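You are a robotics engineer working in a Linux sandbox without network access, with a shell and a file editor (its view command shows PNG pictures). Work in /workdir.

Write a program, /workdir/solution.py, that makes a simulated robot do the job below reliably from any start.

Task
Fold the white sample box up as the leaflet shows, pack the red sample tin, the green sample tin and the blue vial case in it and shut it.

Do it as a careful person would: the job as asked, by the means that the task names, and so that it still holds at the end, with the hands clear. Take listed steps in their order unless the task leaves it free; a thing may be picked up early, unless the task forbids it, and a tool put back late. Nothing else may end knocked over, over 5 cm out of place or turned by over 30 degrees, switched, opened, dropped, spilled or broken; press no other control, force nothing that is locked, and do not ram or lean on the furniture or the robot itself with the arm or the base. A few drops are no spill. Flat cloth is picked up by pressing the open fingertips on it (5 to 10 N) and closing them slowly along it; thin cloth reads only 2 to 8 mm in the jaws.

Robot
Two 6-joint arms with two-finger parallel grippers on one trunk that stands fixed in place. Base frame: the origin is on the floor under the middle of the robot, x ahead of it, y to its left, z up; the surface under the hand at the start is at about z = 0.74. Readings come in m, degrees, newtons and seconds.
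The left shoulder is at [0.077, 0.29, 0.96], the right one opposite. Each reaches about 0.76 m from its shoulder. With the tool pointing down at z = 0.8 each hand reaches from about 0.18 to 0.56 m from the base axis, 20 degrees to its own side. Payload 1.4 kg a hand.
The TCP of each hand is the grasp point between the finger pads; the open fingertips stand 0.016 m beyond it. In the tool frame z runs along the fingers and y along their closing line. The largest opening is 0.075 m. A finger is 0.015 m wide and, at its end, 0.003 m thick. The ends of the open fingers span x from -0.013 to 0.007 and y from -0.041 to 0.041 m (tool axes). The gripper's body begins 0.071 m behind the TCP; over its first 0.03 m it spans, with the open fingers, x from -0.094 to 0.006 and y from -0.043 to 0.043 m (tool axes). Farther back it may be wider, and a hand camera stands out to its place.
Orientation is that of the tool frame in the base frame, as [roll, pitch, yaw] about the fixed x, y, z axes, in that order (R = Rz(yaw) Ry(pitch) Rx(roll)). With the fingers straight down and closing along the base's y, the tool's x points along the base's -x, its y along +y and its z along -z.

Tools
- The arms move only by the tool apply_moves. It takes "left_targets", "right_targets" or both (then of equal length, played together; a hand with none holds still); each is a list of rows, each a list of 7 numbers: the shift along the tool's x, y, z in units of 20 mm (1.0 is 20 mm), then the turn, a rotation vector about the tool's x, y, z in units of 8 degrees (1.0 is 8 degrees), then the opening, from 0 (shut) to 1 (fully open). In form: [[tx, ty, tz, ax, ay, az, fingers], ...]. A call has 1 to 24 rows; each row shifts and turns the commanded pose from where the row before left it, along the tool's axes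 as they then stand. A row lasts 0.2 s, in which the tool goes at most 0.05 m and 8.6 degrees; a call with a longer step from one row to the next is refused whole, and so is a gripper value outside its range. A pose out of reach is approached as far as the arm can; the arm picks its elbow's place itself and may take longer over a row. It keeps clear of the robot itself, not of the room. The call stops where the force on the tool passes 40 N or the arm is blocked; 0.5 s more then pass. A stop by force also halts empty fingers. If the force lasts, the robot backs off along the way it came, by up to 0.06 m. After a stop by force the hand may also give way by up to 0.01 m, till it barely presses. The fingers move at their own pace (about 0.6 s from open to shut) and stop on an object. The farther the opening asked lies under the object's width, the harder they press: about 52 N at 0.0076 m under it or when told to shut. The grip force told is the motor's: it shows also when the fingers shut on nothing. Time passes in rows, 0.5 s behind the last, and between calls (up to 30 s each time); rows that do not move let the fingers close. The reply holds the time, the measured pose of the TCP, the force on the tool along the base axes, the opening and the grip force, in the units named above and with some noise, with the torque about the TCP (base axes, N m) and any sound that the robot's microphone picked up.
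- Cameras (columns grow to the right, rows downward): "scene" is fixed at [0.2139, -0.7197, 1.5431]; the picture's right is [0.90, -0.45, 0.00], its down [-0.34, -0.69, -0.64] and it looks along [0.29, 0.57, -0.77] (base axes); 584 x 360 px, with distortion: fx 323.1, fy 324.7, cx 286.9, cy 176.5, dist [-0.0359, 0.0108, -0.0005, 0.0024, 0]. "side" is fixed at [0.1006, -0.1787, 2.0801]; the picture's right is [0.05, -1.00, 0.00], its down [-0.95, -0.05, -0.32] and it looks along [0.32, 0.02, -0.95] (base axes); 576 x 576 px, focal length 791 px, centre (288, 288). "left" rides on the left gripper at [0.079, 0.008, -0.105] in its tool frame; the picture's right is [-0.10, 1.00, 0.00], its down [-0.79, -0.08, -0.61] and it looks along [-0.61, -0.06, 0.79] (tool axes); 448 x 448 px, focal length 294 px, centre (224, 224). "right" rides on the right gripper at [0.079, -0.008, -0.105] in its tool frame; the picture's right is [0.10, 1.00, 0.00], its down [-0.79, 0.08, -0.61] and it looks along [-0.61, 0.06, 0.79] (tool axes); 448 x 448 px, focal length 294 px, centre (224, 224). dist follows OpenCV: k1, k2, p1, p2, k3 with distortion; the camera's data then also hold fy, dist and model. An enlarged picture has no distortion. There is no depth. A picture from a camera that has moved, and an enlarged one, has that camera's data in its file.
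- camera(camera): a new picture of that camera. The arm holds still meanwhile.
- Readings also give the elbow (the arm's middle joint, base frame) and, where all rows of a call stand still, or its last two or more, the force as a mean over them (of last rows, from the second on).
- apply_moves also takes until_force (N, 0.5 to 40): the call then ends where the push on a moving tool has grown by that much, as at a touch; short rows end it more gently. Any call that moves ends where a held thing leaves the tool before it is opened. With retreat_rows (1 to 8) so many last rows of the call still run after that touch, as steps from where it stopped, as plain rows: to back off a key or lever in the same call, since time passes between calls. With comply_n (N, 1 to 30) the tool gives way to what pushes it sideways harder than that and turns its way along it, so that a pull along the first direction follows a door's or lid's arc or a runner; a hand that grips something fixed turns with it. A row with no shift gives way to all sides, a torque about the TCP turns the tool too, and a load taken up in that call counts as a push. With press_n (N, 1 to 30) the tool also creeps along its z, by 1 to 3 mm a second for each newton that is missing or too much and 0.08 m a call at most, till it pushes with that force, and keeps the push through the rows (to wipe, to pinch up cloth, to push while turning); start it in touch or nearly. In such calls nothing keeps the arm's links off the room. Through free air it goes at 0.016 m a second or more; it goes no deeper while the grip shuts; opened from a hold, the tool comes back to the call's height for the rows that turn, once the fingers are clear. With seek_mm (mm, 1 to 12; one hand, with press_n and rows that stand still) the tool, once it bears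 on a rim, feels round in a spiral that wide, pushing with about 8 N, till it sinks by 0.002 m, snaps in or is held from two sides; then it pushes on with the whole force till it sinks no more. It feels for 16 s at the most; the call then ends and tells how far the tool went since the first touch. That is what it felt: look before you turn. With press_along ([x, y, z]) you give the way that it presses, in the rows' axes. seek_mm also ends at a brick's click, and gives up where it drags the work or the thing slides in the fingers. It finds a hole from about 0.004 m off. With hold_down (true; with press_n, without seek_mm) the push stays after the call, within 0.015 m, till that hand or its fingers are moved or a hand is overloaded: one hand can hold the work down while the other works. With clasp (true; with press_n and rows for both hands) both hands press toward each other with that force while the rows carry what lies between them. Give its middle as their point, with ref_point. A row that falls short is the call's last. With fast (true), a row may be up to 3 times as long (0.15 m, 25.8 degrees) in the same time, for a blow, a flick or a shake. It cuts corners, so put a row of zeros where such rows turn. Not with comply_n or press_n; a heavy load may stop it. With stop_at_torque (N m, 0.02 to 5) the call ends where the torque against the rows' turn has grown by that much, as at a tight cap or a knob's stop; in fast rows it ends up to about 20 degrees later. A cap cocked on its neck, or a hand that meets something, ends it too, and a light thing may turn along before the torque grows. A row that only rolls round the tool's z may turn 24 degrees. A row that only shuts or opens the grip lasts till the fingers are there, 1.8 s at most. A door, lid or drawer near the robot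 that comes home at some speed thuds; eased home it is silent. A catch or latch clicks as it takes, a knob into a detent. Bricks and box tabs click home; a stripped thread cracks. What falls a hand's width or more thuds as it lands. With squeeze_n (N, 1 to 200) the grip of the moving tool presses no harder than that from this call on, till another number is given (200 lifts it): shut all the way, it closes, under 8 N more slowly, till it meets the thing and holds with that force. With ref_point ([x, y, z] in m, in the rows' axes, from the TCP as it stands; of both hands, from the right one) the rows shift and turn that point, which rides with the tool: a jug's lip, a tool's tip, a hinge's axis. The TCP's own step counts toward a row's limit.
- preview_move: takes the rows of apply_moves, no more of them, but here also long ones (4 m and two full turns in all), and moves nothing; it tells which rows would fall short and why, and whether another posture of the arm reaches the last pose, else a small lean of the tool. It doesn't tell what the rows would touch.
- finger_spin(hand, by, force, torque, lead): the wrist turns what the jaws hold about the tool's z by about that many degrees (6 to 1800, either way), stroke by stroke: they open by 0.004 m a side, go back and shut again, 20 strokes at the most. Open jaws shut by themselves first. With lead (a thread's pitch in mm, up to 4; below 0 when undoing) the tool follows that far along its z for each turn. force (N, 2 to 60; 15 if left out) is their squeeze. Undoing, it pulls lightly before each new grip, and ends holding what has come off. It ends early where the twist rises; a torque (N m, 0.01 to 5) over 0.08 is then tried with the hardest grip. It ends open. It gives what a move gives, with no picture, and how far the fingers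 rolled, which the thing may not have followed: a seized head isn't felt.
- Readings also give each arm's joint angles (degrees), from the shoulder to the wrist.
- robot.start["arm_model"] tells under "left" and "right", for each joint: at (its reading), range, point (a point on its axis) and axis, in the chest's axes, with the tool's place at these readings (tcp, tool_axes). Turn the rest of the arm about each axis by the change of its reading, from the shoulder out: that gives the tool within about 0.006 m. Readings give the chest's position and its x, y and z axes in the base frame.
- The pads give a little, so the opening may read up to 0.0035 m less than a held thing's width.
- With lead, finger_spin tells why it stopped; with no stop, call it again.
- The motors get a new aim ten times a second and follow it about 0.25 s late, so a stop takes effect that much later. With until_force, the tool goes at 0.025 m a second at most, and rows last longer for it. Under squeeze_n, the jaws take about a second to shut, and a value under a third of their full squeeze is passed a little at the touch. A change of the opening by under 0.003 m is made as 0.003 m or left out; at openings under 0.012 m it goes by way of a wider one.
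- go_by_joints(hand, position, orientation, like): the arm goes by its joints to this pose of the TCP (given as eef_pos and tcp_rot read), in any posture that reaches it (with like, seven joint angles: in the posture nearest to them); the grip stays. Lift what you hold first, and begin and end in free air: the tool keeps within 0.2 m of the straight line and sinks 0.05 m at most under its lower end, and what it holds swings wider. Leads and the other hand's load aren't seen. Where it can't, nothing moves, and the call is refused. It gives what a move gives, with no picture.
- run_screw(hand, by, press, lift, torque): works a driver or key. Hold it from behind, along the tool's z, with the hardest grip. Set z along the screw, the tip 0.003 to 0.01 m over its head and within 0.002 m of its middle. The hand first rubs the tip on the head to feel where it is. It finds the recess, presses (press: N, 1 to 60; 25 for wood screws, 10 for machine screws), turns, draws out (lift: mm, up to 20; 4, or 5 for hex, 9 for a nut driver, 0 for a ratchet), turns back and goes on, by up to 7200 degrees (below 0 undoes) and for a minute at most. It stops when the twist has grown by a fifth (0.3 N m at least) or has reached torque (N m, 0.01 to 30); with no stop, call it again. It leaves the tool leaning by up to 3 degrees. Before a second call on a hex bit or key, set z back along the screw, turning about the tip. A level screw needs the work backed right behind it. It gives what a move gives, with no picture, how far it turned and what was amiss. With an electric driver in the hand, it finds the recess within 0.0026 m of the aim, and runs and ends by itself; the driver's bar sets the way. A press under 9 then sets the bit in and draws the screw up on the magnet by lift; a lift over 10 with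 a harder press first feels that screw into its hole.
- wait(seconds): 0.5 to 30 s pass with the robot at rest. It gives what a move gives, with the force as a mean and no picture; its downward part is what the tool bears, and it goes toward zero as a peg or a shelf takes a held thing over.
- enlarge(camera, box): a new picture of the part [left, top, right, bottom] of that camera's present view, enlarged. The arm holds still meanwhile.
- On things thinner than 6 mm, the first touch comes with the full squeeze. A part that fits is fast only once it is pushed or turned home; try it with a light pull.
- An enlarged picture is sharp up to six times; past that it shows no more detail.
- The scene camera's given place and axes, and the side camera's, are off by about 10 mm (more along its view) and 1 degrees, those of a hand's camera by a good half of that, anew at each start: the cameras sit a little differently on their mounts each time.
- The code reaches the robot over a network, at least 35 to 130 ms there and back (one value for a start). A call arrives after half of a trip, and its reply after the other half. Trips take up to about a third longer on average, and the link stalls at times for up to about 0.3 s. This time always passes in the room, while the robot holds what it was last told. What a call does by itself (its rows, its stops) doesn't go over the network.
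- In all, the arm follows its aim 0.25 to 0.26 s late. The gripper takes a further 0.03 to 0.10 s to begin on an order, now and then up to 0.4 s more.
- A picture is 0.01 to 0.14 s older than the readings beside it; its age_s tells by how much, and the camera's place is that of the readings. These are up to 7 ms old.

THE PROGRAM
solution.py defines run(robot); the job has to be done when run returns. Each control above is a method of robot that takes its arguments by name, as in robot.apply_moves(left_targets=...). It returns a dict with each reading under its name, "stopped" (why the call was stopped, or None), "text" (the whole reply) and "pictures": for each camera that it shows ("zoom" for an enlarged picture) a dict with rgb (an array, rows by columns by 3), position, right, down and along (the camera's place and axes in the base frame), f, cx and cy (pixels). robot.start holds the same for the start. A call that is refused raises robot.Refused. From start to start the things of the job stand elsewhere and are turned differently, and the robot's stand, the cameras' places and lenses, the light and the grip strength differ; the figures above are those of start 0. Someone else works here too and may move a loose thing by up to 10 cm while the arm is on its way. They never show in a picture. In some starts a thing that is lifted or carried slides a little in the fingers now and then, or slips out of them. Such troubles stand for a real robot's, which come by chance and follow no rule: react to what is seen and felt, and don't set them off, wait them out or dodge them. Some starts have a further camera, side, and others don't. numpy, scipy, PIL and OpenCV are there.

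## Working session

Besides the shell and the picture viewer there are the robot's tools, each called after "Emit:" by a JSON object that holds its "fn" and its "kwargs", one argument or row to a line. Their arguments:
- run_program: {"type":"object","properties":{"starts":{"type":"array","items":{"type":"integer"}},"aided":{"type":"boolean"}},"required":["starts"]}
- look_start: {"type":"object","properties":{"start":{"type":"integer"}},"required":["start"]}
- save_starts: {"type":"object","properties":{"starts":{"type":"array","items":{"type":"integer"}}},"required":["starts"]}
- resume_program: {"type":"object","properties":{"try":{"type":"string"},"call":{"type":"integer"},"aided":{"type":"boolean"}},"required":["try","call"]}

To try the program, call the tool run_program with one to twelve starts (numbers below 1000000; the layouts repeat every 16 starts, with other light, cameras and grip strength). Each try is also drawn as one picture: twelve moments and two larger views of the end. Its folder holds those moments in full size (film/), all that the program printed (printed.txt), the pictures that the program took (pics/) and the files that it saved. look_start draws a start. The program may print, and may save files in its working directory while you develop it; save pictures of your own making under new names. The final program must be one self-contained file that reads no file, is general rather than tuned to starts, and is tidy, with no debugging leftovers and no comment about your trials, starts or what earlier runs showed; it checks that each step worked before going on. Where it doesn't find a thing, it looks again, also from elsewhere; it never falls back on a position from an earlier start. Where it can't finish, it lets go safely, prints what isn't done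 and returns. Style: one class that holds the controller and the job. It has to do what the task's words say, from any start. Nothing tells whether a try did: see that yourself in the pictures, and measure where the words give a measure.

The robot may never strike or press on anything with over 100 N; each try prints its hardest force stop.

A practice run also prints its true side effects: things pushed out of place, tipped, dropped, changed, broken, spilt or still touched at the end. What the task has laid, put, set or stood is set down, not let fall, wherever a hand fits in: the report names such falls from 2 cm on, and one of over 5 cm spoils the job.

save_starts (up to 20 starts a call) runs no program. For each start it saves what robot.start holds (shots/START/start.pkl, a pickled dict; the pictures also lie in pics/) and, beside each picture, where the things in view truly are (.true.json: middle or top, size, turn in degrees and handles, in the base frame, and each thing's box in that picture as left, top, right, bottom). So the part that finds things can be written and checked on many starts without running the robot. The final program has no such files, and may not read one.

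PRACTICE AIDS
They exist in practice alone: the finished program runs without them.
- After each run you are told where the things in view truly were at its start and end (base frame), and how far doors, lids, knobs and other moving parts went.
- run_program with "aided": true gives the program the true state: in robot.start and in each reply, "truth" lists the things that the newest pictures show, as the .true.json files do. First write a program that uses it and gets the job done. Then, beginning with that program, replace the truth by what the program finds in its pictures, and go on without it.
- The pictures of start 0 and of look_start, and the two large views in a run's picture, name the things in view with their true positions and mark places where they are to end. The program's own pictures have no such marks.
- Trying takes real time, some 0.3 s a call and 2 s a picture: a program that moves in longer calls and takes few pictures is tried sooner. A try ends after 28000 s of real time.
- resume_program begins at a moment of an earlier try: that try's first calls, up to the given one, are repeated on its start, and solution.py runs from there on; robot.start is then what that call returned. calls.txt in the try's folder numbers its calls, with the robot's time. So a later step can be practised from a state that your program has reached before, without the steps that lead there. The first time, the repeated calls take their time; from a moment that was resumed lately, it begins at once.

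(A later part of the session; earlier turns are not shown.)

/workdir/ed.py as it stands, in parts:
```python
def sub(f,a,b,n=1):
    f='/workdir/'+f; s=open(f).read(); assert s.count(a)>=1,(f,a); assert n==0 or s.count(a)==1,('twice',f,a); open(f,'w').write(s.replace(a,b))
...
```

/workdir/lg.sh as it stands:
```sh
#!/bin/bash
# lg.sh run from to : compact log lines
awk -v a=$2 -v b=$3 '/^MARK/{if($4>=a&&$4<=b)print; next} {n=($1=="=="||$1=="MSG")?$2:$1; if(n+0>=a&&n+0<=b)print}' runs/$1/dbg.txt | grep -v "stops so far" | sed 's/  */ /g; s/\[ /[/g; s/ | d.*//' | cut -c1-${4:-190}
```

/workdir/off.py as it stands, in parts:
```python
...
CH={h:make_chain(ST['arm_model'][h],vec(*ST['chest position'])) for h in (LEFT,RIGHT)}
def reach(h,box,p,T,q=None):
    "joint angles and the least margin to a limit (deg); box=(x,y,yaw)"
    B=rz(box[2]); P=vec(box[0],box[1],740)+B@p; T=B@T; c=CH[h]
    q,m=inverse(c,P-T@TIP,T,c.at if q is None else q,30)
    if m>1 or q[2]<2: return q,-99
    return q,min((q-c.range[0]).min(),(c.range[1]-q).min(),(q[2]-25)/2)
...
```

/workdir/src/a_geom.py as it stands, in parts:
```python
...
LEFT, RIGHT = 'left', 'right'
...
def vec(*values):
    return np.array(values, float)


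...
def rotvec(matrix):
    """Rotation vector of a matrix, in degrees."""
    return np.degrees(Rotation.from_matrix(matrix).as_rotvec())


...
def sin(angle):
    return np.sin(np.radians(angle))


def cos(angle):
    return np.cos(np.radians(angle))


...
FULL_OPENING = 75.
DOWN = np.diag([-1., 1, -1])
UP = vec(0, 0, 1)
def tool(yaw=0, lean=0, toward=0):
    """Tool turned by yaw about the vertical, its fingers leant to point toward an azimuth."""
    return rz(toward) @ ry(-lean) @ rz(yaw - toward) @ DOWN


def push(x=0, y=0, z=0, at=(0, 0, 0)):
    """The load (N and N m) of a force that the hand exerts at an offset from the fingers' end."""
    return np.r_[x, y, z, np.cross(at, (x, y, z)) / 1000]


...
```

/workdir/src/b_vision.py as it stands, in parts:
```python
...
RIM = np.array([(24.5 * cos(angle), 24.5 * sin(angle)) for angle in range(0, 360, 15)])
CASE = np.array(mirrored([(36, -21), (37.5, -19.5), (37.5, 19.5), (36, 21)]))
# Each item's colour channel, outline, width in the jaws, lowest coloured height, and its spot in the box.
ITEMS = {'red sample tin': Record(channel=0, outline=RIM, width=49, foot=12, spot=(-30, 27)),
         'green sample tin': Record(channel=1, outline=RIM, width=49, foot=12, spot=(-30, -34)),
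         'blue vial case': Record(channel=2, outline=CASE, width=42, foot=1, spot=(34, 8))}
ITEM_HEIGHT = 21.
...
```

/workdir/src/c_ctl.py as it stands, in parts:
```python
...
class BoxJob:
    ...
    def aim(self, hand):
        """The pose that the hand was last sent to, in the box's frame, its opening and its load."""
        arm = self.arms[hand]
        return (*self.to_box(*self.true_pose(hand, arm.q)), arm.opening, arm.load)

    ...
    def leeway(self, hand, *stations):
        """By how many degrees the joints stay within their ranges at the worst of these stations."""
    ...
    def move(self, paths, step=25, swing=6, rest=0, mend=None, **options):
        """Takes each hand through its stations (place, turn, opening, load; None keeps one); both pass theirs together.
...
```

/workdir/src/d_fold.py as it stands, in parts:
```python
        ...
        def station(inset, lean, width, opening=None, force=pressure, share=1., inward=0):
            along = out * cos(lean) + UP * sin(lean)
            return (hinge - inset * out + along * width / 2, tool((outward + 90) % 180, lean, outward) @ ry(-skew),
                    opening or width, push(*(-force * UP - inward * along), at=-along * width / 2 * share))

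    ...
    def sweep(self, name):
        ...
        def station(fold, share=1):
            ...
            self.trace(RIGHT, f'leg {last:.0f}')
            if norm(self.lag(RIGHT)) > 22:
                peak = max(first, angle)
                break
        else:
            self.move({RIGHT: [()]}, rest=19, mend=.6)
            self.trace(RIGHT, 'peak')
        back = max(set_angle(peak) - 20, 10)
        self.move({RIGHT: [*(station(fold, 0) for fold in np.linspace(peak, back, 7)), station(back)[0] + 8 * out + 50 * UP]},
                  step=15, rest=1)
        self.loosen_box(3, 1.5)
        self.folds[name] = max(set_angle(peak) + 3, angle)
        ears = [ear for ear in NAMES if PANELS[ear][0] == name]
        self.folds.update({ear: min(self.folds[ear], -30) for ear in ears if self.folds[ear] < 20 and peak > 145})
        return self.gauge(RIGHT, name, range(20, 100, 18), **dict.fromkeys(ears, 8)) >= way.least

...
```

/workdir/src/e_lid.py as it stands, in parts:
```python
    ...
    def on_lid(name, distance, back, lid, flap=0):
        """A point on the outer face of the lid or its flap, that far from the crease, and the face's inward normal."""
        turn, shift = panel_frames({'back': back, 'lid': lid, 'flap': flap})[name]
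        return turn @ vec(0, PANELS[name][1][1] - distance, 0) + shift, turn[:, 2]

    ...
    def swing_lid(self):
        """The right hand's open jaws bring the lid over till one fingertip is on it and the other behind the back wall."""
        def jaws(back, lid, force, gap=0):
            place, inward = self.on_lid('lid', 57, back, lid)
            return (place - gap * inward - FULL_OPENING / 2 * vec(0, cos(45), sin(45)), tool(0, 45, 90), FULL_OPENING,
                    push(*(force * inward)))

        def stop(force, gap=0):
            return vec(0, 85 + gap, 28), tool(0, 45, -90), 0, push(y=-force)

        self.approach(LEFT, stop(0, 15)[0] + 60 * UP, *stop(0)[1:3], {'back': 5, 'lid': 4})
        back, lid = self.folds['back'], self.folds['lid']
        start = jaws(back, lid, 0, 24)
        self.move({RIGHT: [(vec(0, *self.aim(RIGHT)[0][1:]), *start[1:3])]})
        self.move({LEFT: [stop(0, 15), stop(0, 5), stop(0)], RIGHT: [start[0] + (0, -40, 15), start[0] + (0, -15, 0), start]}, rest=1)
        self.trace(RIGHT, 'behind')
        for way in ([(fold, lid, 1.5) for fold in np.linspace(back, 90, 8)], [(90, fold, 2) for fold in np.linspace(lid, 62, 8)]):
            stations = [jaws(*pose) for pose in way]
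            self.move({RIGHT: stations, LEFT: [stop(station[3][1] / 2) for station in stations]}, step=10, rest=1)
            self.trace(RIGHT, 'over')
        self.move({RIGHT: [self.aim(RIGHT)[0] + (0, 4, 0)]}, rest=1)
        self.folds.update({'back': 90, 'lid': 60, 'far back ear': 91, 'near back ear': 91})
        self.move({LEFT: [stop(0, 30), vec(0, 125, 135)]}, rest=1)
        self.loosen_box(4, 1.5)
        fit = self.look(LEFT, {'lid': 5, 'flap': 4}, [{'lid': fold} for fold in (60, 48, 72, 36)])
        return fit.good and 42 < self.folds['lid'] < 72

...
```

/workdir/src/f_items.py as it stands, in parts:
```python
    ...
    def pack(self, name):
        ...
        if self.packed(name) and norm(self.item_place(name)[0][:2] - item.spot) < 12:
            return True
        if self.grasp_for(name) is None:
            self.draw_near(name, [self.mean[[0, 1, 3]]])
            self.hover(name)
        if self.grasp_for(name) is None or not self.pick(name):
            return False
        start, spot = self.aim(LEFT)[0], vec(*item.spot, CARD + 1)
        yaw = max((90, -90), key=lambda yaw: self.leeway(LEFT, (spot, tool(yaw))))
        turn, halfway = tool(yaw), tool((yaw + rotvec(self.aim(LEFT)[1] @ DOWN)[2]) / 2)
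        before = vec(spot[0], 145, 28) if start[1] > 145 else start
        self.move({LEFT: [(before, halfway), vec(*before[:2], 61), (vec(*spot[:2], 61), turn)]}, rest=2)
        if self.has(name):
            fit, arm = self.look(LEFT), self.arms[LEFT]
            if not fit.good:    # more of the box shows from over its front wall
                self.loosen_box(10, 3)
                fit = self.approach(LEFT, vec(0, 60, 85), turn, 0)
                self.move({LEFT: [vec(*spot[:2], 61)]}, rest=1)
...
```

```bash
cd /workdir && ./lg.sh 074_start9 411 435 230; ls runs/074_start9 | head -80 | tr '\n' ' '; ls runs/074_start9/pics | tr '\n' ' '
```

```text
411 look l ok 156 - 74 dp [-0.4 -1.7 1.8] dr [-0.3 -0.2 -0.1] back=43(5, 2) lid=11(0, 0)
MARK 28 call 411 t=860
== 411 t=860 pack the red sample tin fw=97 flap=69 lid=12 nw=98
413 items r [357.7 246.4 -0.2] y1 m0.2 T[351. 249. -0.5 -46. 0. ]; g [285.4 247.1 -8.3] y32 m2.8 T[274. 250. -0.5 12. 0. ]; b [450.5 243.6 -8.1] y180 m0.8 T[436. 248. -0.5 -179. 0. ];
415 picked l [-32.3 260.2 -2.3] e [0.2 -1.5 -3.3] r [0.2 -0.3 0.1] F [-0.5 0.8 6.1] w 47.5 g 35 back=43 fw=97 flap=69 lid=12 nw=98
418 look l ok 92 - 63 dp [3.8 3. -1.8] dr [0.4 -0.4 0.2] 
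418 items r [1. -0.3 -1.9] y178 m0.4 T[357. 18. 60.5 -137. 1. ];
420 set down l [-32.3 26.3 1.5] e [-2.3 -1.8 -2.5] r [-0. 0.1 -0.4] F [0.1 -1.2 6.9] w 47.5 g 35 back=43 flap=69 lid=12 nbe=92
423 items r [359.4 10. -1.7] y2 m0.4 T[354. 17. 2.5 -137. 0. ];
MARK 29 call 423 t=887
== 423 t=887 pack the green sample tin back=42 flap=69 lid=11 nbe=92
425 items g [280.9 248.5 -1.5] y180 m0.3 T[274. 250. -0.5 12. 0. ]; b [452.8 244.8 -8.1] y0 m0.8 T[436. 248. -0.5 -179. 0. ];
427 picked l [-108.7 266.7 -2.1] e [-0.3 2.5 -3.1] r [0.5 -0.1 -0.2] F [0.5 -0.8 3.8] w 47.1 g 36 back=42 fw=97 flap=69 lid=11 nbe=92 nw=98
430 look l ok 64 - 14 dp [1.1 1.8 0.1] dr [0.1 -0.1 0.2] 
430 items g [3.3 -0.7 -4.7] y177 m0.6 T[354. -47. 60.5 -77. 1. ];
432 set down l [-34.4 -29.4 2.8] e [-4.4 1.3 -1.2] r [1. 0.3 -0.9] F [-1.2 1.6 5.5] w 47.1 g 36 back=31 flap=69 lid=10 nbe=86
435 items r [357.5 10.5 1.6] y175 m0.3 T[353. 16. 2.5 -137. 0. ]; g [355.3 -50.9 -5.1] y1 m0.7 T[351. -42. 2.5 -78. 0. ];
MARK 30 call 435 t=912
== 435 t=912 pack the blue vial case back=32 flap=69 lid=10 nbe=85
calls.txt dbg.txt film film.png fit092.jpg fit101.jpg fit103.jpg fit112.jpg fit114.jpg fit123.jpg fit125.jpg fit134.jpg fit136.jpg fit145.jpg fit147.jpg fit156.jpg fit158.jpg fit167.jpg fit169.jpg fit178.jpg fit180.jpg fit185.jpg fit187.jpg fit196.jpg fit198.jpg fit207.jpg fit211.jpg fit214.jpg fit227.jpg fit229.jpg fit239.jpg fit243.jpg fit247.jpg fit250.jpg fit259.jpg fit261.jpg fit270.jpg fit273.jpg fit276.jpg fit285.jpg fit287.jpg fit296.jpg fit300.jpg fit303.jpg fit312.jpg fit314.jpg fit323.jpg fit327.jpg fit330.jpg fit348.jpg fit351.jpg fit364.jpg fit366.jpg fit378.jpg fit380.jpg fit391.jpg fit395.jpg fit398.jpg fit404.jpg fit411.jpg fit418.jpg fit430.jpg fit442.jpg fit449.jpg fit459.jpg fit466.jpg fit478.jpg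 joints.txt look092.pkl look101.pkl look103.pkl look112.pkl look114.pkl look123.pkl look125.pkl look134.pkl look136.pkl look145.pkl look147.pkl look156.pkl 115_right.json 115_right.png 117_right.json 117_right.png 128_right.json 128_right.png 130_right.json 130_right.png 141_right.json 141_right.png 143_right.json 143_right.png 154_right.json 154_right.png 156_right.json 156_right.png 166_right.json 166_right.png 168_right.json 168_right.png 179_right.json 179_right.png 181_right.json 181_right.png 191_right.json 191_right.png 193_right.json 193_right.png 203_right.json 203_right.png 205_right.json 205_right.png 215_right.json 215_right.png 218_right.json 218_right.png 223_right.json 223_right.png 225_right.json 225_right.png 235_right.json 235_right.png 237_right.json 237_right.png 247_right.json 247_right.png 252_left.json 252_left.png 255_right.json 255_right.png 269_right.json 269_right.png 271_right.json 271_right.png 281_right.json 281_right.png 286_right.json 286_right.png 290_right.json 290_right.png 293_left.json 293_left.png 303_left.json 303_left.png 305_left.json 305_left.png 315_left.json 315_left.png 318_left.json 318_left.png 321_right.json 321_right.png 331_right.json 331_right.png 333_right.json 333_right.png 343_right.json 343_right.png 347_right.json 347_right.png 350_left.json 350_left.png 360_left.json 360_left.png 362_left.json 362_left.png 372_left.json 372_left.png 376_right.json 376_right.png 379_left.json 379_left.png 398_left.json 398_left.png 401_right.json 401_right.png 415_right.json 415_right.png 417_right.json 417_right.png 429_right.json 429_right.png 431_right.json 431_right.png 443_right.json 443_right.png 447_left.json 447_left.png 450_right.json 450_right.png 457_right.json 457_right.png 464_left.json 464_left.png 466_left.json 466_left.png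 471_left.json 471_left.png 477_left.json 477_left.png 479_left.json 479_left.png 484_left.json 484_left.png 489_left.json 489_left.png 491_left.json 491_left.png 497_left.json 497_left.png 502_left.json 502_left.png 504_left.json 504_left.png 514_left.json 514_left.png 521_left.json 521_left.png 534_left.json 534_left.png 
```

```bash
cd /workdir && cat mont.py | head -20; python3 mont.py /tmp/m.png 3 520 runs/074_start9/fit214.jpg runs/074_start9/fit227.jpg runs/074_start9/fit364.jpg; cat off.py | head -70
```

```text
import sys
from PIL import Image, ImageDraw
out=sys.argv[1]; cols=int(sys.argv[2]); w=int(sys.argv[3]); fs=sys.argv[4:]
ims=[Image.open(f).convert('RGB') for f in fs]
ims=[i.resize((w,int(i.height*w/i.width)),Image.LANCZOS) for i in ims]
h=max(i.height for i in ims)
M=Image.new('RGB',(w*cols,h*((len(ims)+cols-1)//cols)))
for k,i in enumerate(ims):
    ImageDraw.Draw(i).text((3,3),fs[k].split('/')[-1],fill=(255,255,0))
    M.paste(i,(k%cols*w,k//cols*h))
M.save(out)
import os,sys,glob,pickle,json
os.chdir('/workdir')
exec(''.join(open(_f).read() for _f in sorted(glob.glob('src/[a-h]_*.py'))))
np.set_printoptions(precision=1,suppress=True,linewidth=200)
def loadpic(f):
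    f=f.rsplit('.',1)[0]; j=json.load(open(f+'.json')); j['rgb']=cv2.imread(f+'.png')[...,::-1]; return j
LAY=np.load('layouts.npy')
def tile(ims,cols,w,out='v/a.png'):
    ims=[cv2.resize(i,(w,int(i.shape[0]*w/i.shape[1])),interpolation=cv2.INTER_AREA) for i in ims]; h=max(i.shape[0] for i in ims)
    M=np.zeros((h*((len(ims)+cols-1)//cols),w*cols,3),np.uint8)
    for k,i in enumerate(ims): M[k//cols*h:k//cols*h+i.shape[0],k%cols*w:k%cols*w+w]=i
    cv2.imwrite(out,M)
ST=pickle.load(open('shots/1/start.pkl','rb'))
CH={h:make_chain(ST['arm_model'][h],vec(*ST['chest position'])) for h in (LEFT,RIGHT)}
def reach(h,box,p,T,q=None):
    "joint angles and the least margin to a limit (deg); box=(x,y,yaw)"
    B=rz(box[2]); P=vec(box[0],box[1],740)+B@p; T=B@T; c=CH[h]
    q,m=inverse(c,P-T@TIP,T,c.at if q is None else q,30)
    if m>1 or q[2]<2: return q,-99
    return q,min((q-c.range[0]).min(),(c.range[1]-q).min(),(q[2]-25)/2)
exec(open('src/x_dbg.py').read())
def offline(run, mark, pic, call=None):
    "a Dbg whose camera gives that picture"
    s=Dbg.__new__(Dbg); s.__dict__.update(pickle.load(open(f'runs/{run}/mark_{mark}.pkl','rb')))
    P=loadpic(f'runs/{run}/pics/{pic}'); h=pic.split('_')[1]; a=s.arms[h]; v=make_view(P); T=v.turn@a.mount.turn.T; tcp=v.eye-T@a.mount.eye
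    q=inverse(a.chain,tcp,T,a.q,5)[0]; q7=np.zeros(7); q7[JOINTS]=q
    s.state={h+'_eef_pos':tcp/1000,h+'_tcp_rot':Rotation.from_matrix(T).as_euler('xyz',degrees=True),h+'_joint angles':q7,h+'_width':a.opening/1000}
    s.call=lambda c,**k:{'pictures':{h:P}}
    return s,h
def picfor(run,n):
    "the picture file that camera call n gave"
    c=[int(l.split()[0]) for l in open(f'runs/{run}/calls.txt') if l.split()[-1] in('camera','enlarge')]
    f=sorted(os.path.basename(x) for x in glob.glob(f'runs/{run}/pics/*.png') if not os.path.basename(x).startswith('000'))
    return f[c.index(n)-len(c)]
```

View /tmp/m.png

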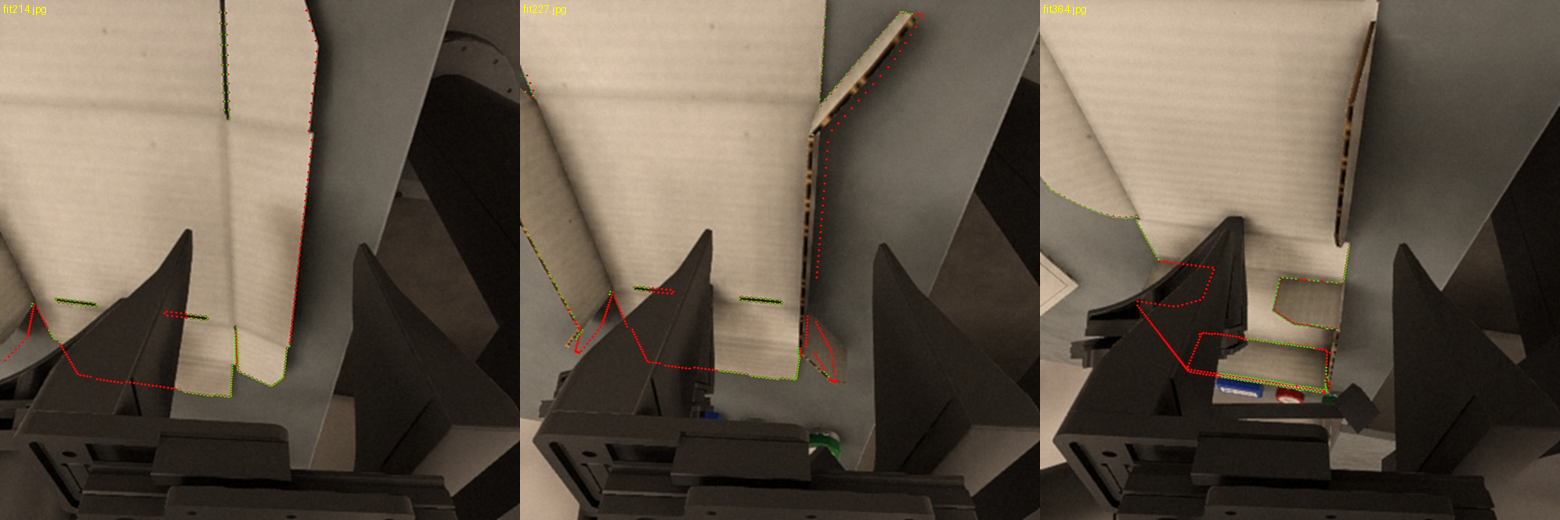

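```bash
cd /workdir && python3 mont.py /tmp/m.png 3 520 runs/074_start9/fit418.jpg runs/074_start9/fit430.jpg runs/074_start9/fit442.jpg; grep -h "^== .*\(pack\|shut\)" runs/073_start{2,4,7,12}/dbg.txt | cut -c1-100; python3 - <<'E'
exec(open('off.py').read())
for box in ((390,-8,0),(400,-8,0),(385,-20,3),(400,-20,-4)):
  for n,it in ITEMS.items():
    print(box,n[:3],[ (yaw, round(reach(LEFT,box,vec(*it.spot,4),tool(yaw))[1]), round(reach(LEFT,box,vec(*it.spot,4),tool(yaw))[0][5])) for yaw in (90,-90)])
print(CH[LEFT].range)
E
```

```text
== 373 t=767 pack the red sample tin fw=98 flap=68 lid=12 | d [ -5.2 -13.7 -2.7 -1.1] t0
== 391 t=811 pack the green sample tin back=42 flap=68 lid=12 nbe=93 | d [ -3.2 -13.5 -2.8 -1.3] t0
== 403 t=837 pack the blue vial case back=40 flap=68 lid=11 nbe=93 | d [ -4.4 -13.  -2.9 -1.3] t0
== 421 t=879 shut the lid back=40 flap=68 lid=11 | d [ -2.6 -14.2 -2.8 -1.4] t0
== 367 t=737 pack the red sample tin fw=98 flap=68 lid=12 nw=100 | d [-2.5 -3.3 -2.3 0. ] t0
== 379 t=761 pack the green sample tin back=42 flap=68 lid=12 nbe=92 | d [-1.1 -3.3 -2.4 -0. ] t0
== 391 t=787 pack the blue vial case back=35 flap=68 lid=10 nbe=92 | d [-1.1 -3.3 -2.4 -0. ] t0
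== 413 t=833 shut the lid back=35 flap=68 lid=10 | d [ 0. -3.5 -2.4 -0.1] t0
== 320 t=673 pack the red sample tin fw=98 flap=68 inner=91 lid=12 nw=99 top=88 | d [ 2. 11. -3.1 1.
== 326 t=687 pack the red sample tin back=43 fw=98 flap=68 inner=91 lid=12 nw=99 top=88 | d [ 2. 11.
== 340 t=713 pack the green sample tin back=43 flap=68 inner=91 lid=12 nbe=92 top=88 | d [ 3.3 10.7 
== 359 t=756 pack the blue vial case back=35 flap=68 inner=91 lid=10 nbe=92 top=88 | d [ 3.4 10.5 -2
== 377 t=799 shut the lid back=36 flap=68 inner=91 lid=10 top=88 | d [ 3.4 10.3 -3.  1.3] t0
== 410 t=816 pack the red sample tin fw=96 flap=72 lid=12 nw=96 | d [-7.5 1.2 -1.4 0.4] t0
== 422 t=840 pack the green sample tin back=42 flap=72 lid=12 nbe=93 | d [-6.8 1.4 -1.5 0.2] t0
== 434 t=865 pack the blue vial case back=36 fbe=95 flap=72 lid=10 nbe=93 | d [-6.8 1.5 -1.5 0.2] t0
== 446 t=890 shut the lid back=36 fbe=95 flap=72 lid=10 | d [-6.7 1.3 -1.6 0.2] t0
(390, -8, 0) red [(90, -10, 128), (-90, 29, -43)]
(390, -8, 0) gre [(90, -17, 135), (-90, 19, -38)]
(390, -8, 0) blu [(90, -7, 125), (-90, 15, -47)]
(400, -8, 0) red [(90, -9, 127), (-90, 28, -44)]
(400, -8, 0) gre [(90, -16, 134), (-90, 17, -39)]
(400, -8, 0) blu [(90, -6, 124), (-90, 13, -47)]
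(385, -20, 3) red [(90, -16, 134), (-90, 28, -38)]
(385, -20, 3) gre [(90, -22, 140), (-90, 16, -34)]
(385, -20, 3) blu [(90, -12, 130), (-90, 14, -43)]
(400, -20, -4) red [(90, -6, 124), (-90, 26, -47)]
(400, -20, -4) gre [(90, -13, 131), (-90, 16, -42)]
(400, -20, -4) blu [(90, -4, 122), (-90, 10, -50)]
[[-148.  -88.    2.  -88.    2. -118.]
 [ 173.  118.  175.   88.  178.  118.]]
```

View /tmp/m.png

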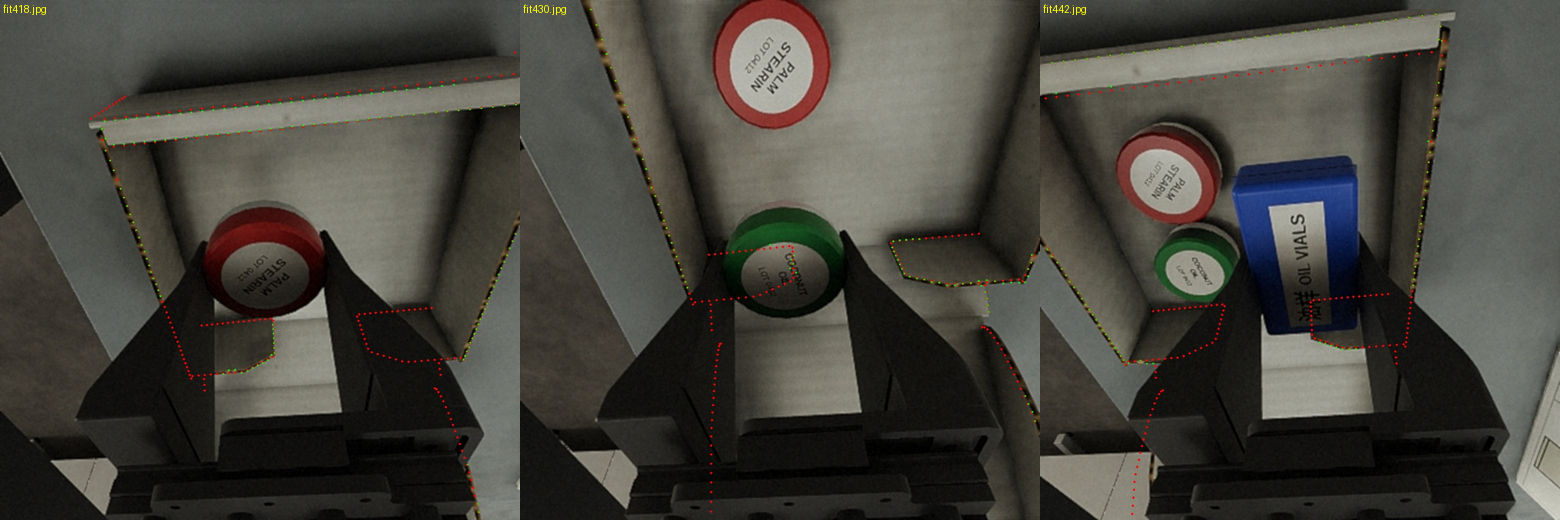

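```bash
cd /workdir && cat ed.py && python3 - <<'E'
from ed import *
sub('src/b_vision.py', """# Each item's colour channel, outline, width in the jaws, lowest coloured height, and its spot in the box.
ITEMS = {'red sample tin': Record(channel=0, outline=RIM, width=49, foot=12, spot=(-30, 27)),
         'green sample tin': Record(channel=1, outline=RIM, width=49, foot=12, spot=(-30, -34)),
         'blue vial case': Record(channel=2, outline=CASE, width=42, foot=1, spot=(34, 8))}""",
"""# Each item's colour channel, outline, width in the jaws and lowest coloured height; then its spot in the box,
# and the hand's yaw there, which keeps the gripper's body clear of the lid's wings.
ITEMS = {'red sample tin': Record(channel=0, outline=RIM, width=49, foot=12, spot=(-30, 30), yaw=-90),
         'green sample tin': Record(channel=1, outline=RIM, width=49, foot=12, spot=(-29, -29), yaw=-78),
         'blue vial case': Record(channel=2, outline=CASE, width=42, foot=1, spot=(34, 8), yaw=-90)}""")
sub('src/f_items.py', """        yaw = max((90, -90), key=lambda yaw: self.leeway(LEFT, (spot, tool(yaw))))
        turn, halfway = tool(yaw), tool((yaw + rotvec(self.aim(LEFT)[1] @ DOWN)[2]) / 2)""",
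"""        turn, halfway = tool(item.yaw), tool((item.yaw + rotvec(self.aim(LEFT)[1] @ DOWN)[2]) / 2)""")
sub('src/e_lid.py', """            place, inward = self.on_lid('lid', 57, back, lid)
            return (place - gap * inward - FULL_OPENING / 2 * vec(0, cos(45), sin(45)), tool(0, 45, 90), FULL_OPENING,
                    push(*(force * inward)))""",
"""            place, inward = self.on_lid('lid', 57, back, lid)
            place = place - (0, gap, 0) - FULL_OPENING / 2 * vec(0, cos(45), sin(45))
            return vec(*place[:2], max(place[2], 38)), tool(0, 45, 90), FULL_OPENING, push(*(force * inward))""")
sub('src/e_lid.py', "start = jaws(back, lid, 0, 24)", "start = jaws(back, lid, 0, 32)")
sub('src/d_fold.py', """        self.move({RIGHT: [*(station(fold, 0) for fold in np.linspace(peak, back, 7)), station(back)[0] + 8 * out + 50 * UP]},
                  step=15, rest=1)
""", """        above = station(back)[0] + 8 * out + 50 * UP     # the panel doesn't show edge on, so open jaws then go inward
        self.move({RIGHT: [*(station(fold, 0) for fold in np.linspace(peak, back, 7)), above, above - way.opening * out]},
                  step=15, rest=1)
""")
E
./mk.sh exp/all.py; cat dry.py | head -50; python3 dry.py 0 0 1 3 2>&1 | tail
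```

```text
def sub(f,a,b,n=1):
    f='/workdir/'+f; s=open(f).read(); assert s.count(a)>=1,(f,a); assert n==0 or s.count(a)==1,('twice',f,a); open(f,'w').write(s.replace(a,b))
def between(f,a,b,new):
    f='/workdir/'+f; s=open(f).read(); i=s.index(a); j=s.index(b,i) if b else len(s); open(f,'w').write(s[:i]+new+s[j:])
"dry run of the whole job with perfect kinematics: least joint margin, wrist distance and wrist x for each step"
exec(open('/workdir/off.py').read())
EDGE={0:312,2:312,7:312,8:312,1:262,3:262,4:262,5:262,11:262,14:262}
class Dry(BoxJob):
    def __init__(s,n):
        st=pickle.load(open(f'shots/{n}/start.pkl','rb')); BoxJob.__init__(s,Record(start=st,Refused=KeyError)); s.n=n; s.T={}
        for f in glob.glob(f'shots/{n}/pics/*.true.json'):
            j=json.load(open(f)); j=j if isinstance(j,list) else j.get('things',j)
            for t in j: s.T.setdefault(t['name'],t)
        s.true={k:Record(place=vec(*s.T[k]['centre'][:2],0)*1000,yaw=s.T[k]['yaw'],misfit=0) for k in ITEMS}; s.edge=EDGE.get(n%16,212); s.reset()
    def find_mount(s,h,v): BoxJob.find_mount(s,h,v); s.arms[h].eye=s.arms[h].mount.eye
    def reset(s): s.low=(99,); s.gap=999; s.wx=999; s.rows=0; s.notes=''
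    def call(s,c,**k):
        s.rows+=len(k.get('left_targets',k.get('right_targets',[])))+3+k.get('seconds',0)*5
        return {'stopped':None,'text':'click click'}
    def read_joints(s,h): return getattr(s.arms[h],'q',s.arms[h].chain.at)
    def read_pose(s,h): return forward(s.arms[h].chain,s.read_joints(h))[:2]
    def width(s,h): return ITEMS[s.held].width if s.held and h==LEFT else 46
    def has(s,n): return True
    def grip(s,h): return 20
    def trace(s,h,t):
        if str(t).startswith('bite') and ' 54 0' not in t: s.notes+=' '+t
    def fixed_views(s): return []
    def command_for(s,arm,place,turn,load):
        s.at=(place.round(),arm.q.round()); r=BoxJob.command_for(s,arm,place,turn,load); q=arm.q; c=arm.chain
        m=np.r_[np.minimum(q-c.range[0],c.range[1]-q),(q[2]-25)/2]; h='L' if arm is s.arms[LEFT] else 'R'
        if m.min()<s.low[0]: s.low=(m.min(),h+str(m.argmin()),place.round())
        W=[forward(a.chain,a.q)[3][4] for a in s.arms.values()]; s.gap=min(s.gap,norm(W[0]-W[1])); s.wx=min(s.wx,forward(c,q)[3][4][0])
        return r
    def look(s,h,loose=None,guesses=({},)):
        s.folds.update(guesses[0])
        for k in loose or {}:
            if 'ear' in k and s.folds[k]>60: s.folds[k]=max(s.folds[k],90)
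        return Record(good=True,view=None)
    def see_items(s):
        for k in ITEMS: s.items.setdefault(k,s.true[k])
        return dict(s.items)
    def set_down(s,place,turn):
        n=s.held; r=BoxJob.set_down(s,place,turn); s.items[n].yaw=np.degrees(np.arctan2(-turn[1,0],-turn[0,0]))+s.mean[3]; s.notes+=f' put {s.items[n].place[:2].round()}'; return r
    def draw_near(s,n,p):
        a=s.items[n].place[:2]; t=s.touch_for(n)[1]; BoxJob.draw_near(s,n,p); s.notes+=f' draw {a}->{s.items[n].place[:2].round()} lean {np.degrees(np.arccos(-t[2,2])):.0f}'
    def survey(s):
        b=s.T['white sample box']; pose=(b['centre'][0]*1000,b['centre'][1]*1000,b['yaw']%360-180)
        s.fixed_views=lambda:[None]; globals()['find_blank']=lambda v:(1,pose); globals()['find_table_edge']=lambda v,p:p[0]-s.edge
        return BoxJob.survey(s)
find_item=lambda *a:None
for n in map(int,sys.argv[2:]):
    s=Dry(n); tot=0; print('== layout',n,LAY[n][:2]*1000,np.degrees(LAY[n][2]).round(),'edge',s.edge)
    for what,step,*a in s.steps():
        s.reset()
  break the crease of the near wing  True low 5 ('R3', ([-100., -222.,   34.])) gap 372 wx 327 24s bite near wing 46 0 -3.5
  break the crease of the far side   True low -1 ('R6', ([109., -45.,  85.])) gap 364 wx 330 24s
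  break the crease of the far wing   True low -1 ('R6', ([109., -45.,  85.])) gap 386 wx 375 24s
  break the crease of the inner wall True low 4 ('L3', ([-10., 158.,  35.])) gap 319 wx 321 26s bite inner 44 0 -2.0
  total 695
== layout 3 [ 458.4 -235.2] -11.0 edge 262
  break the crease of the near side  True low 1 ('R3', ([-108.,  -35.,   36.])) gap 339 wx 306 23s bite near side 42 0 -3.5
  break the crease of the near wing  True low 5 ('R3', ([-100., -222.,   34.])) gap 339 wx 310 24s bite near wing 46 0 -3.5
  break the crease of the inner wall True low 4 ('L3', ([-10., 158.,  35.])) gap 319 wx 321 26s bite inner 44 0 -2.0
  total 719
```

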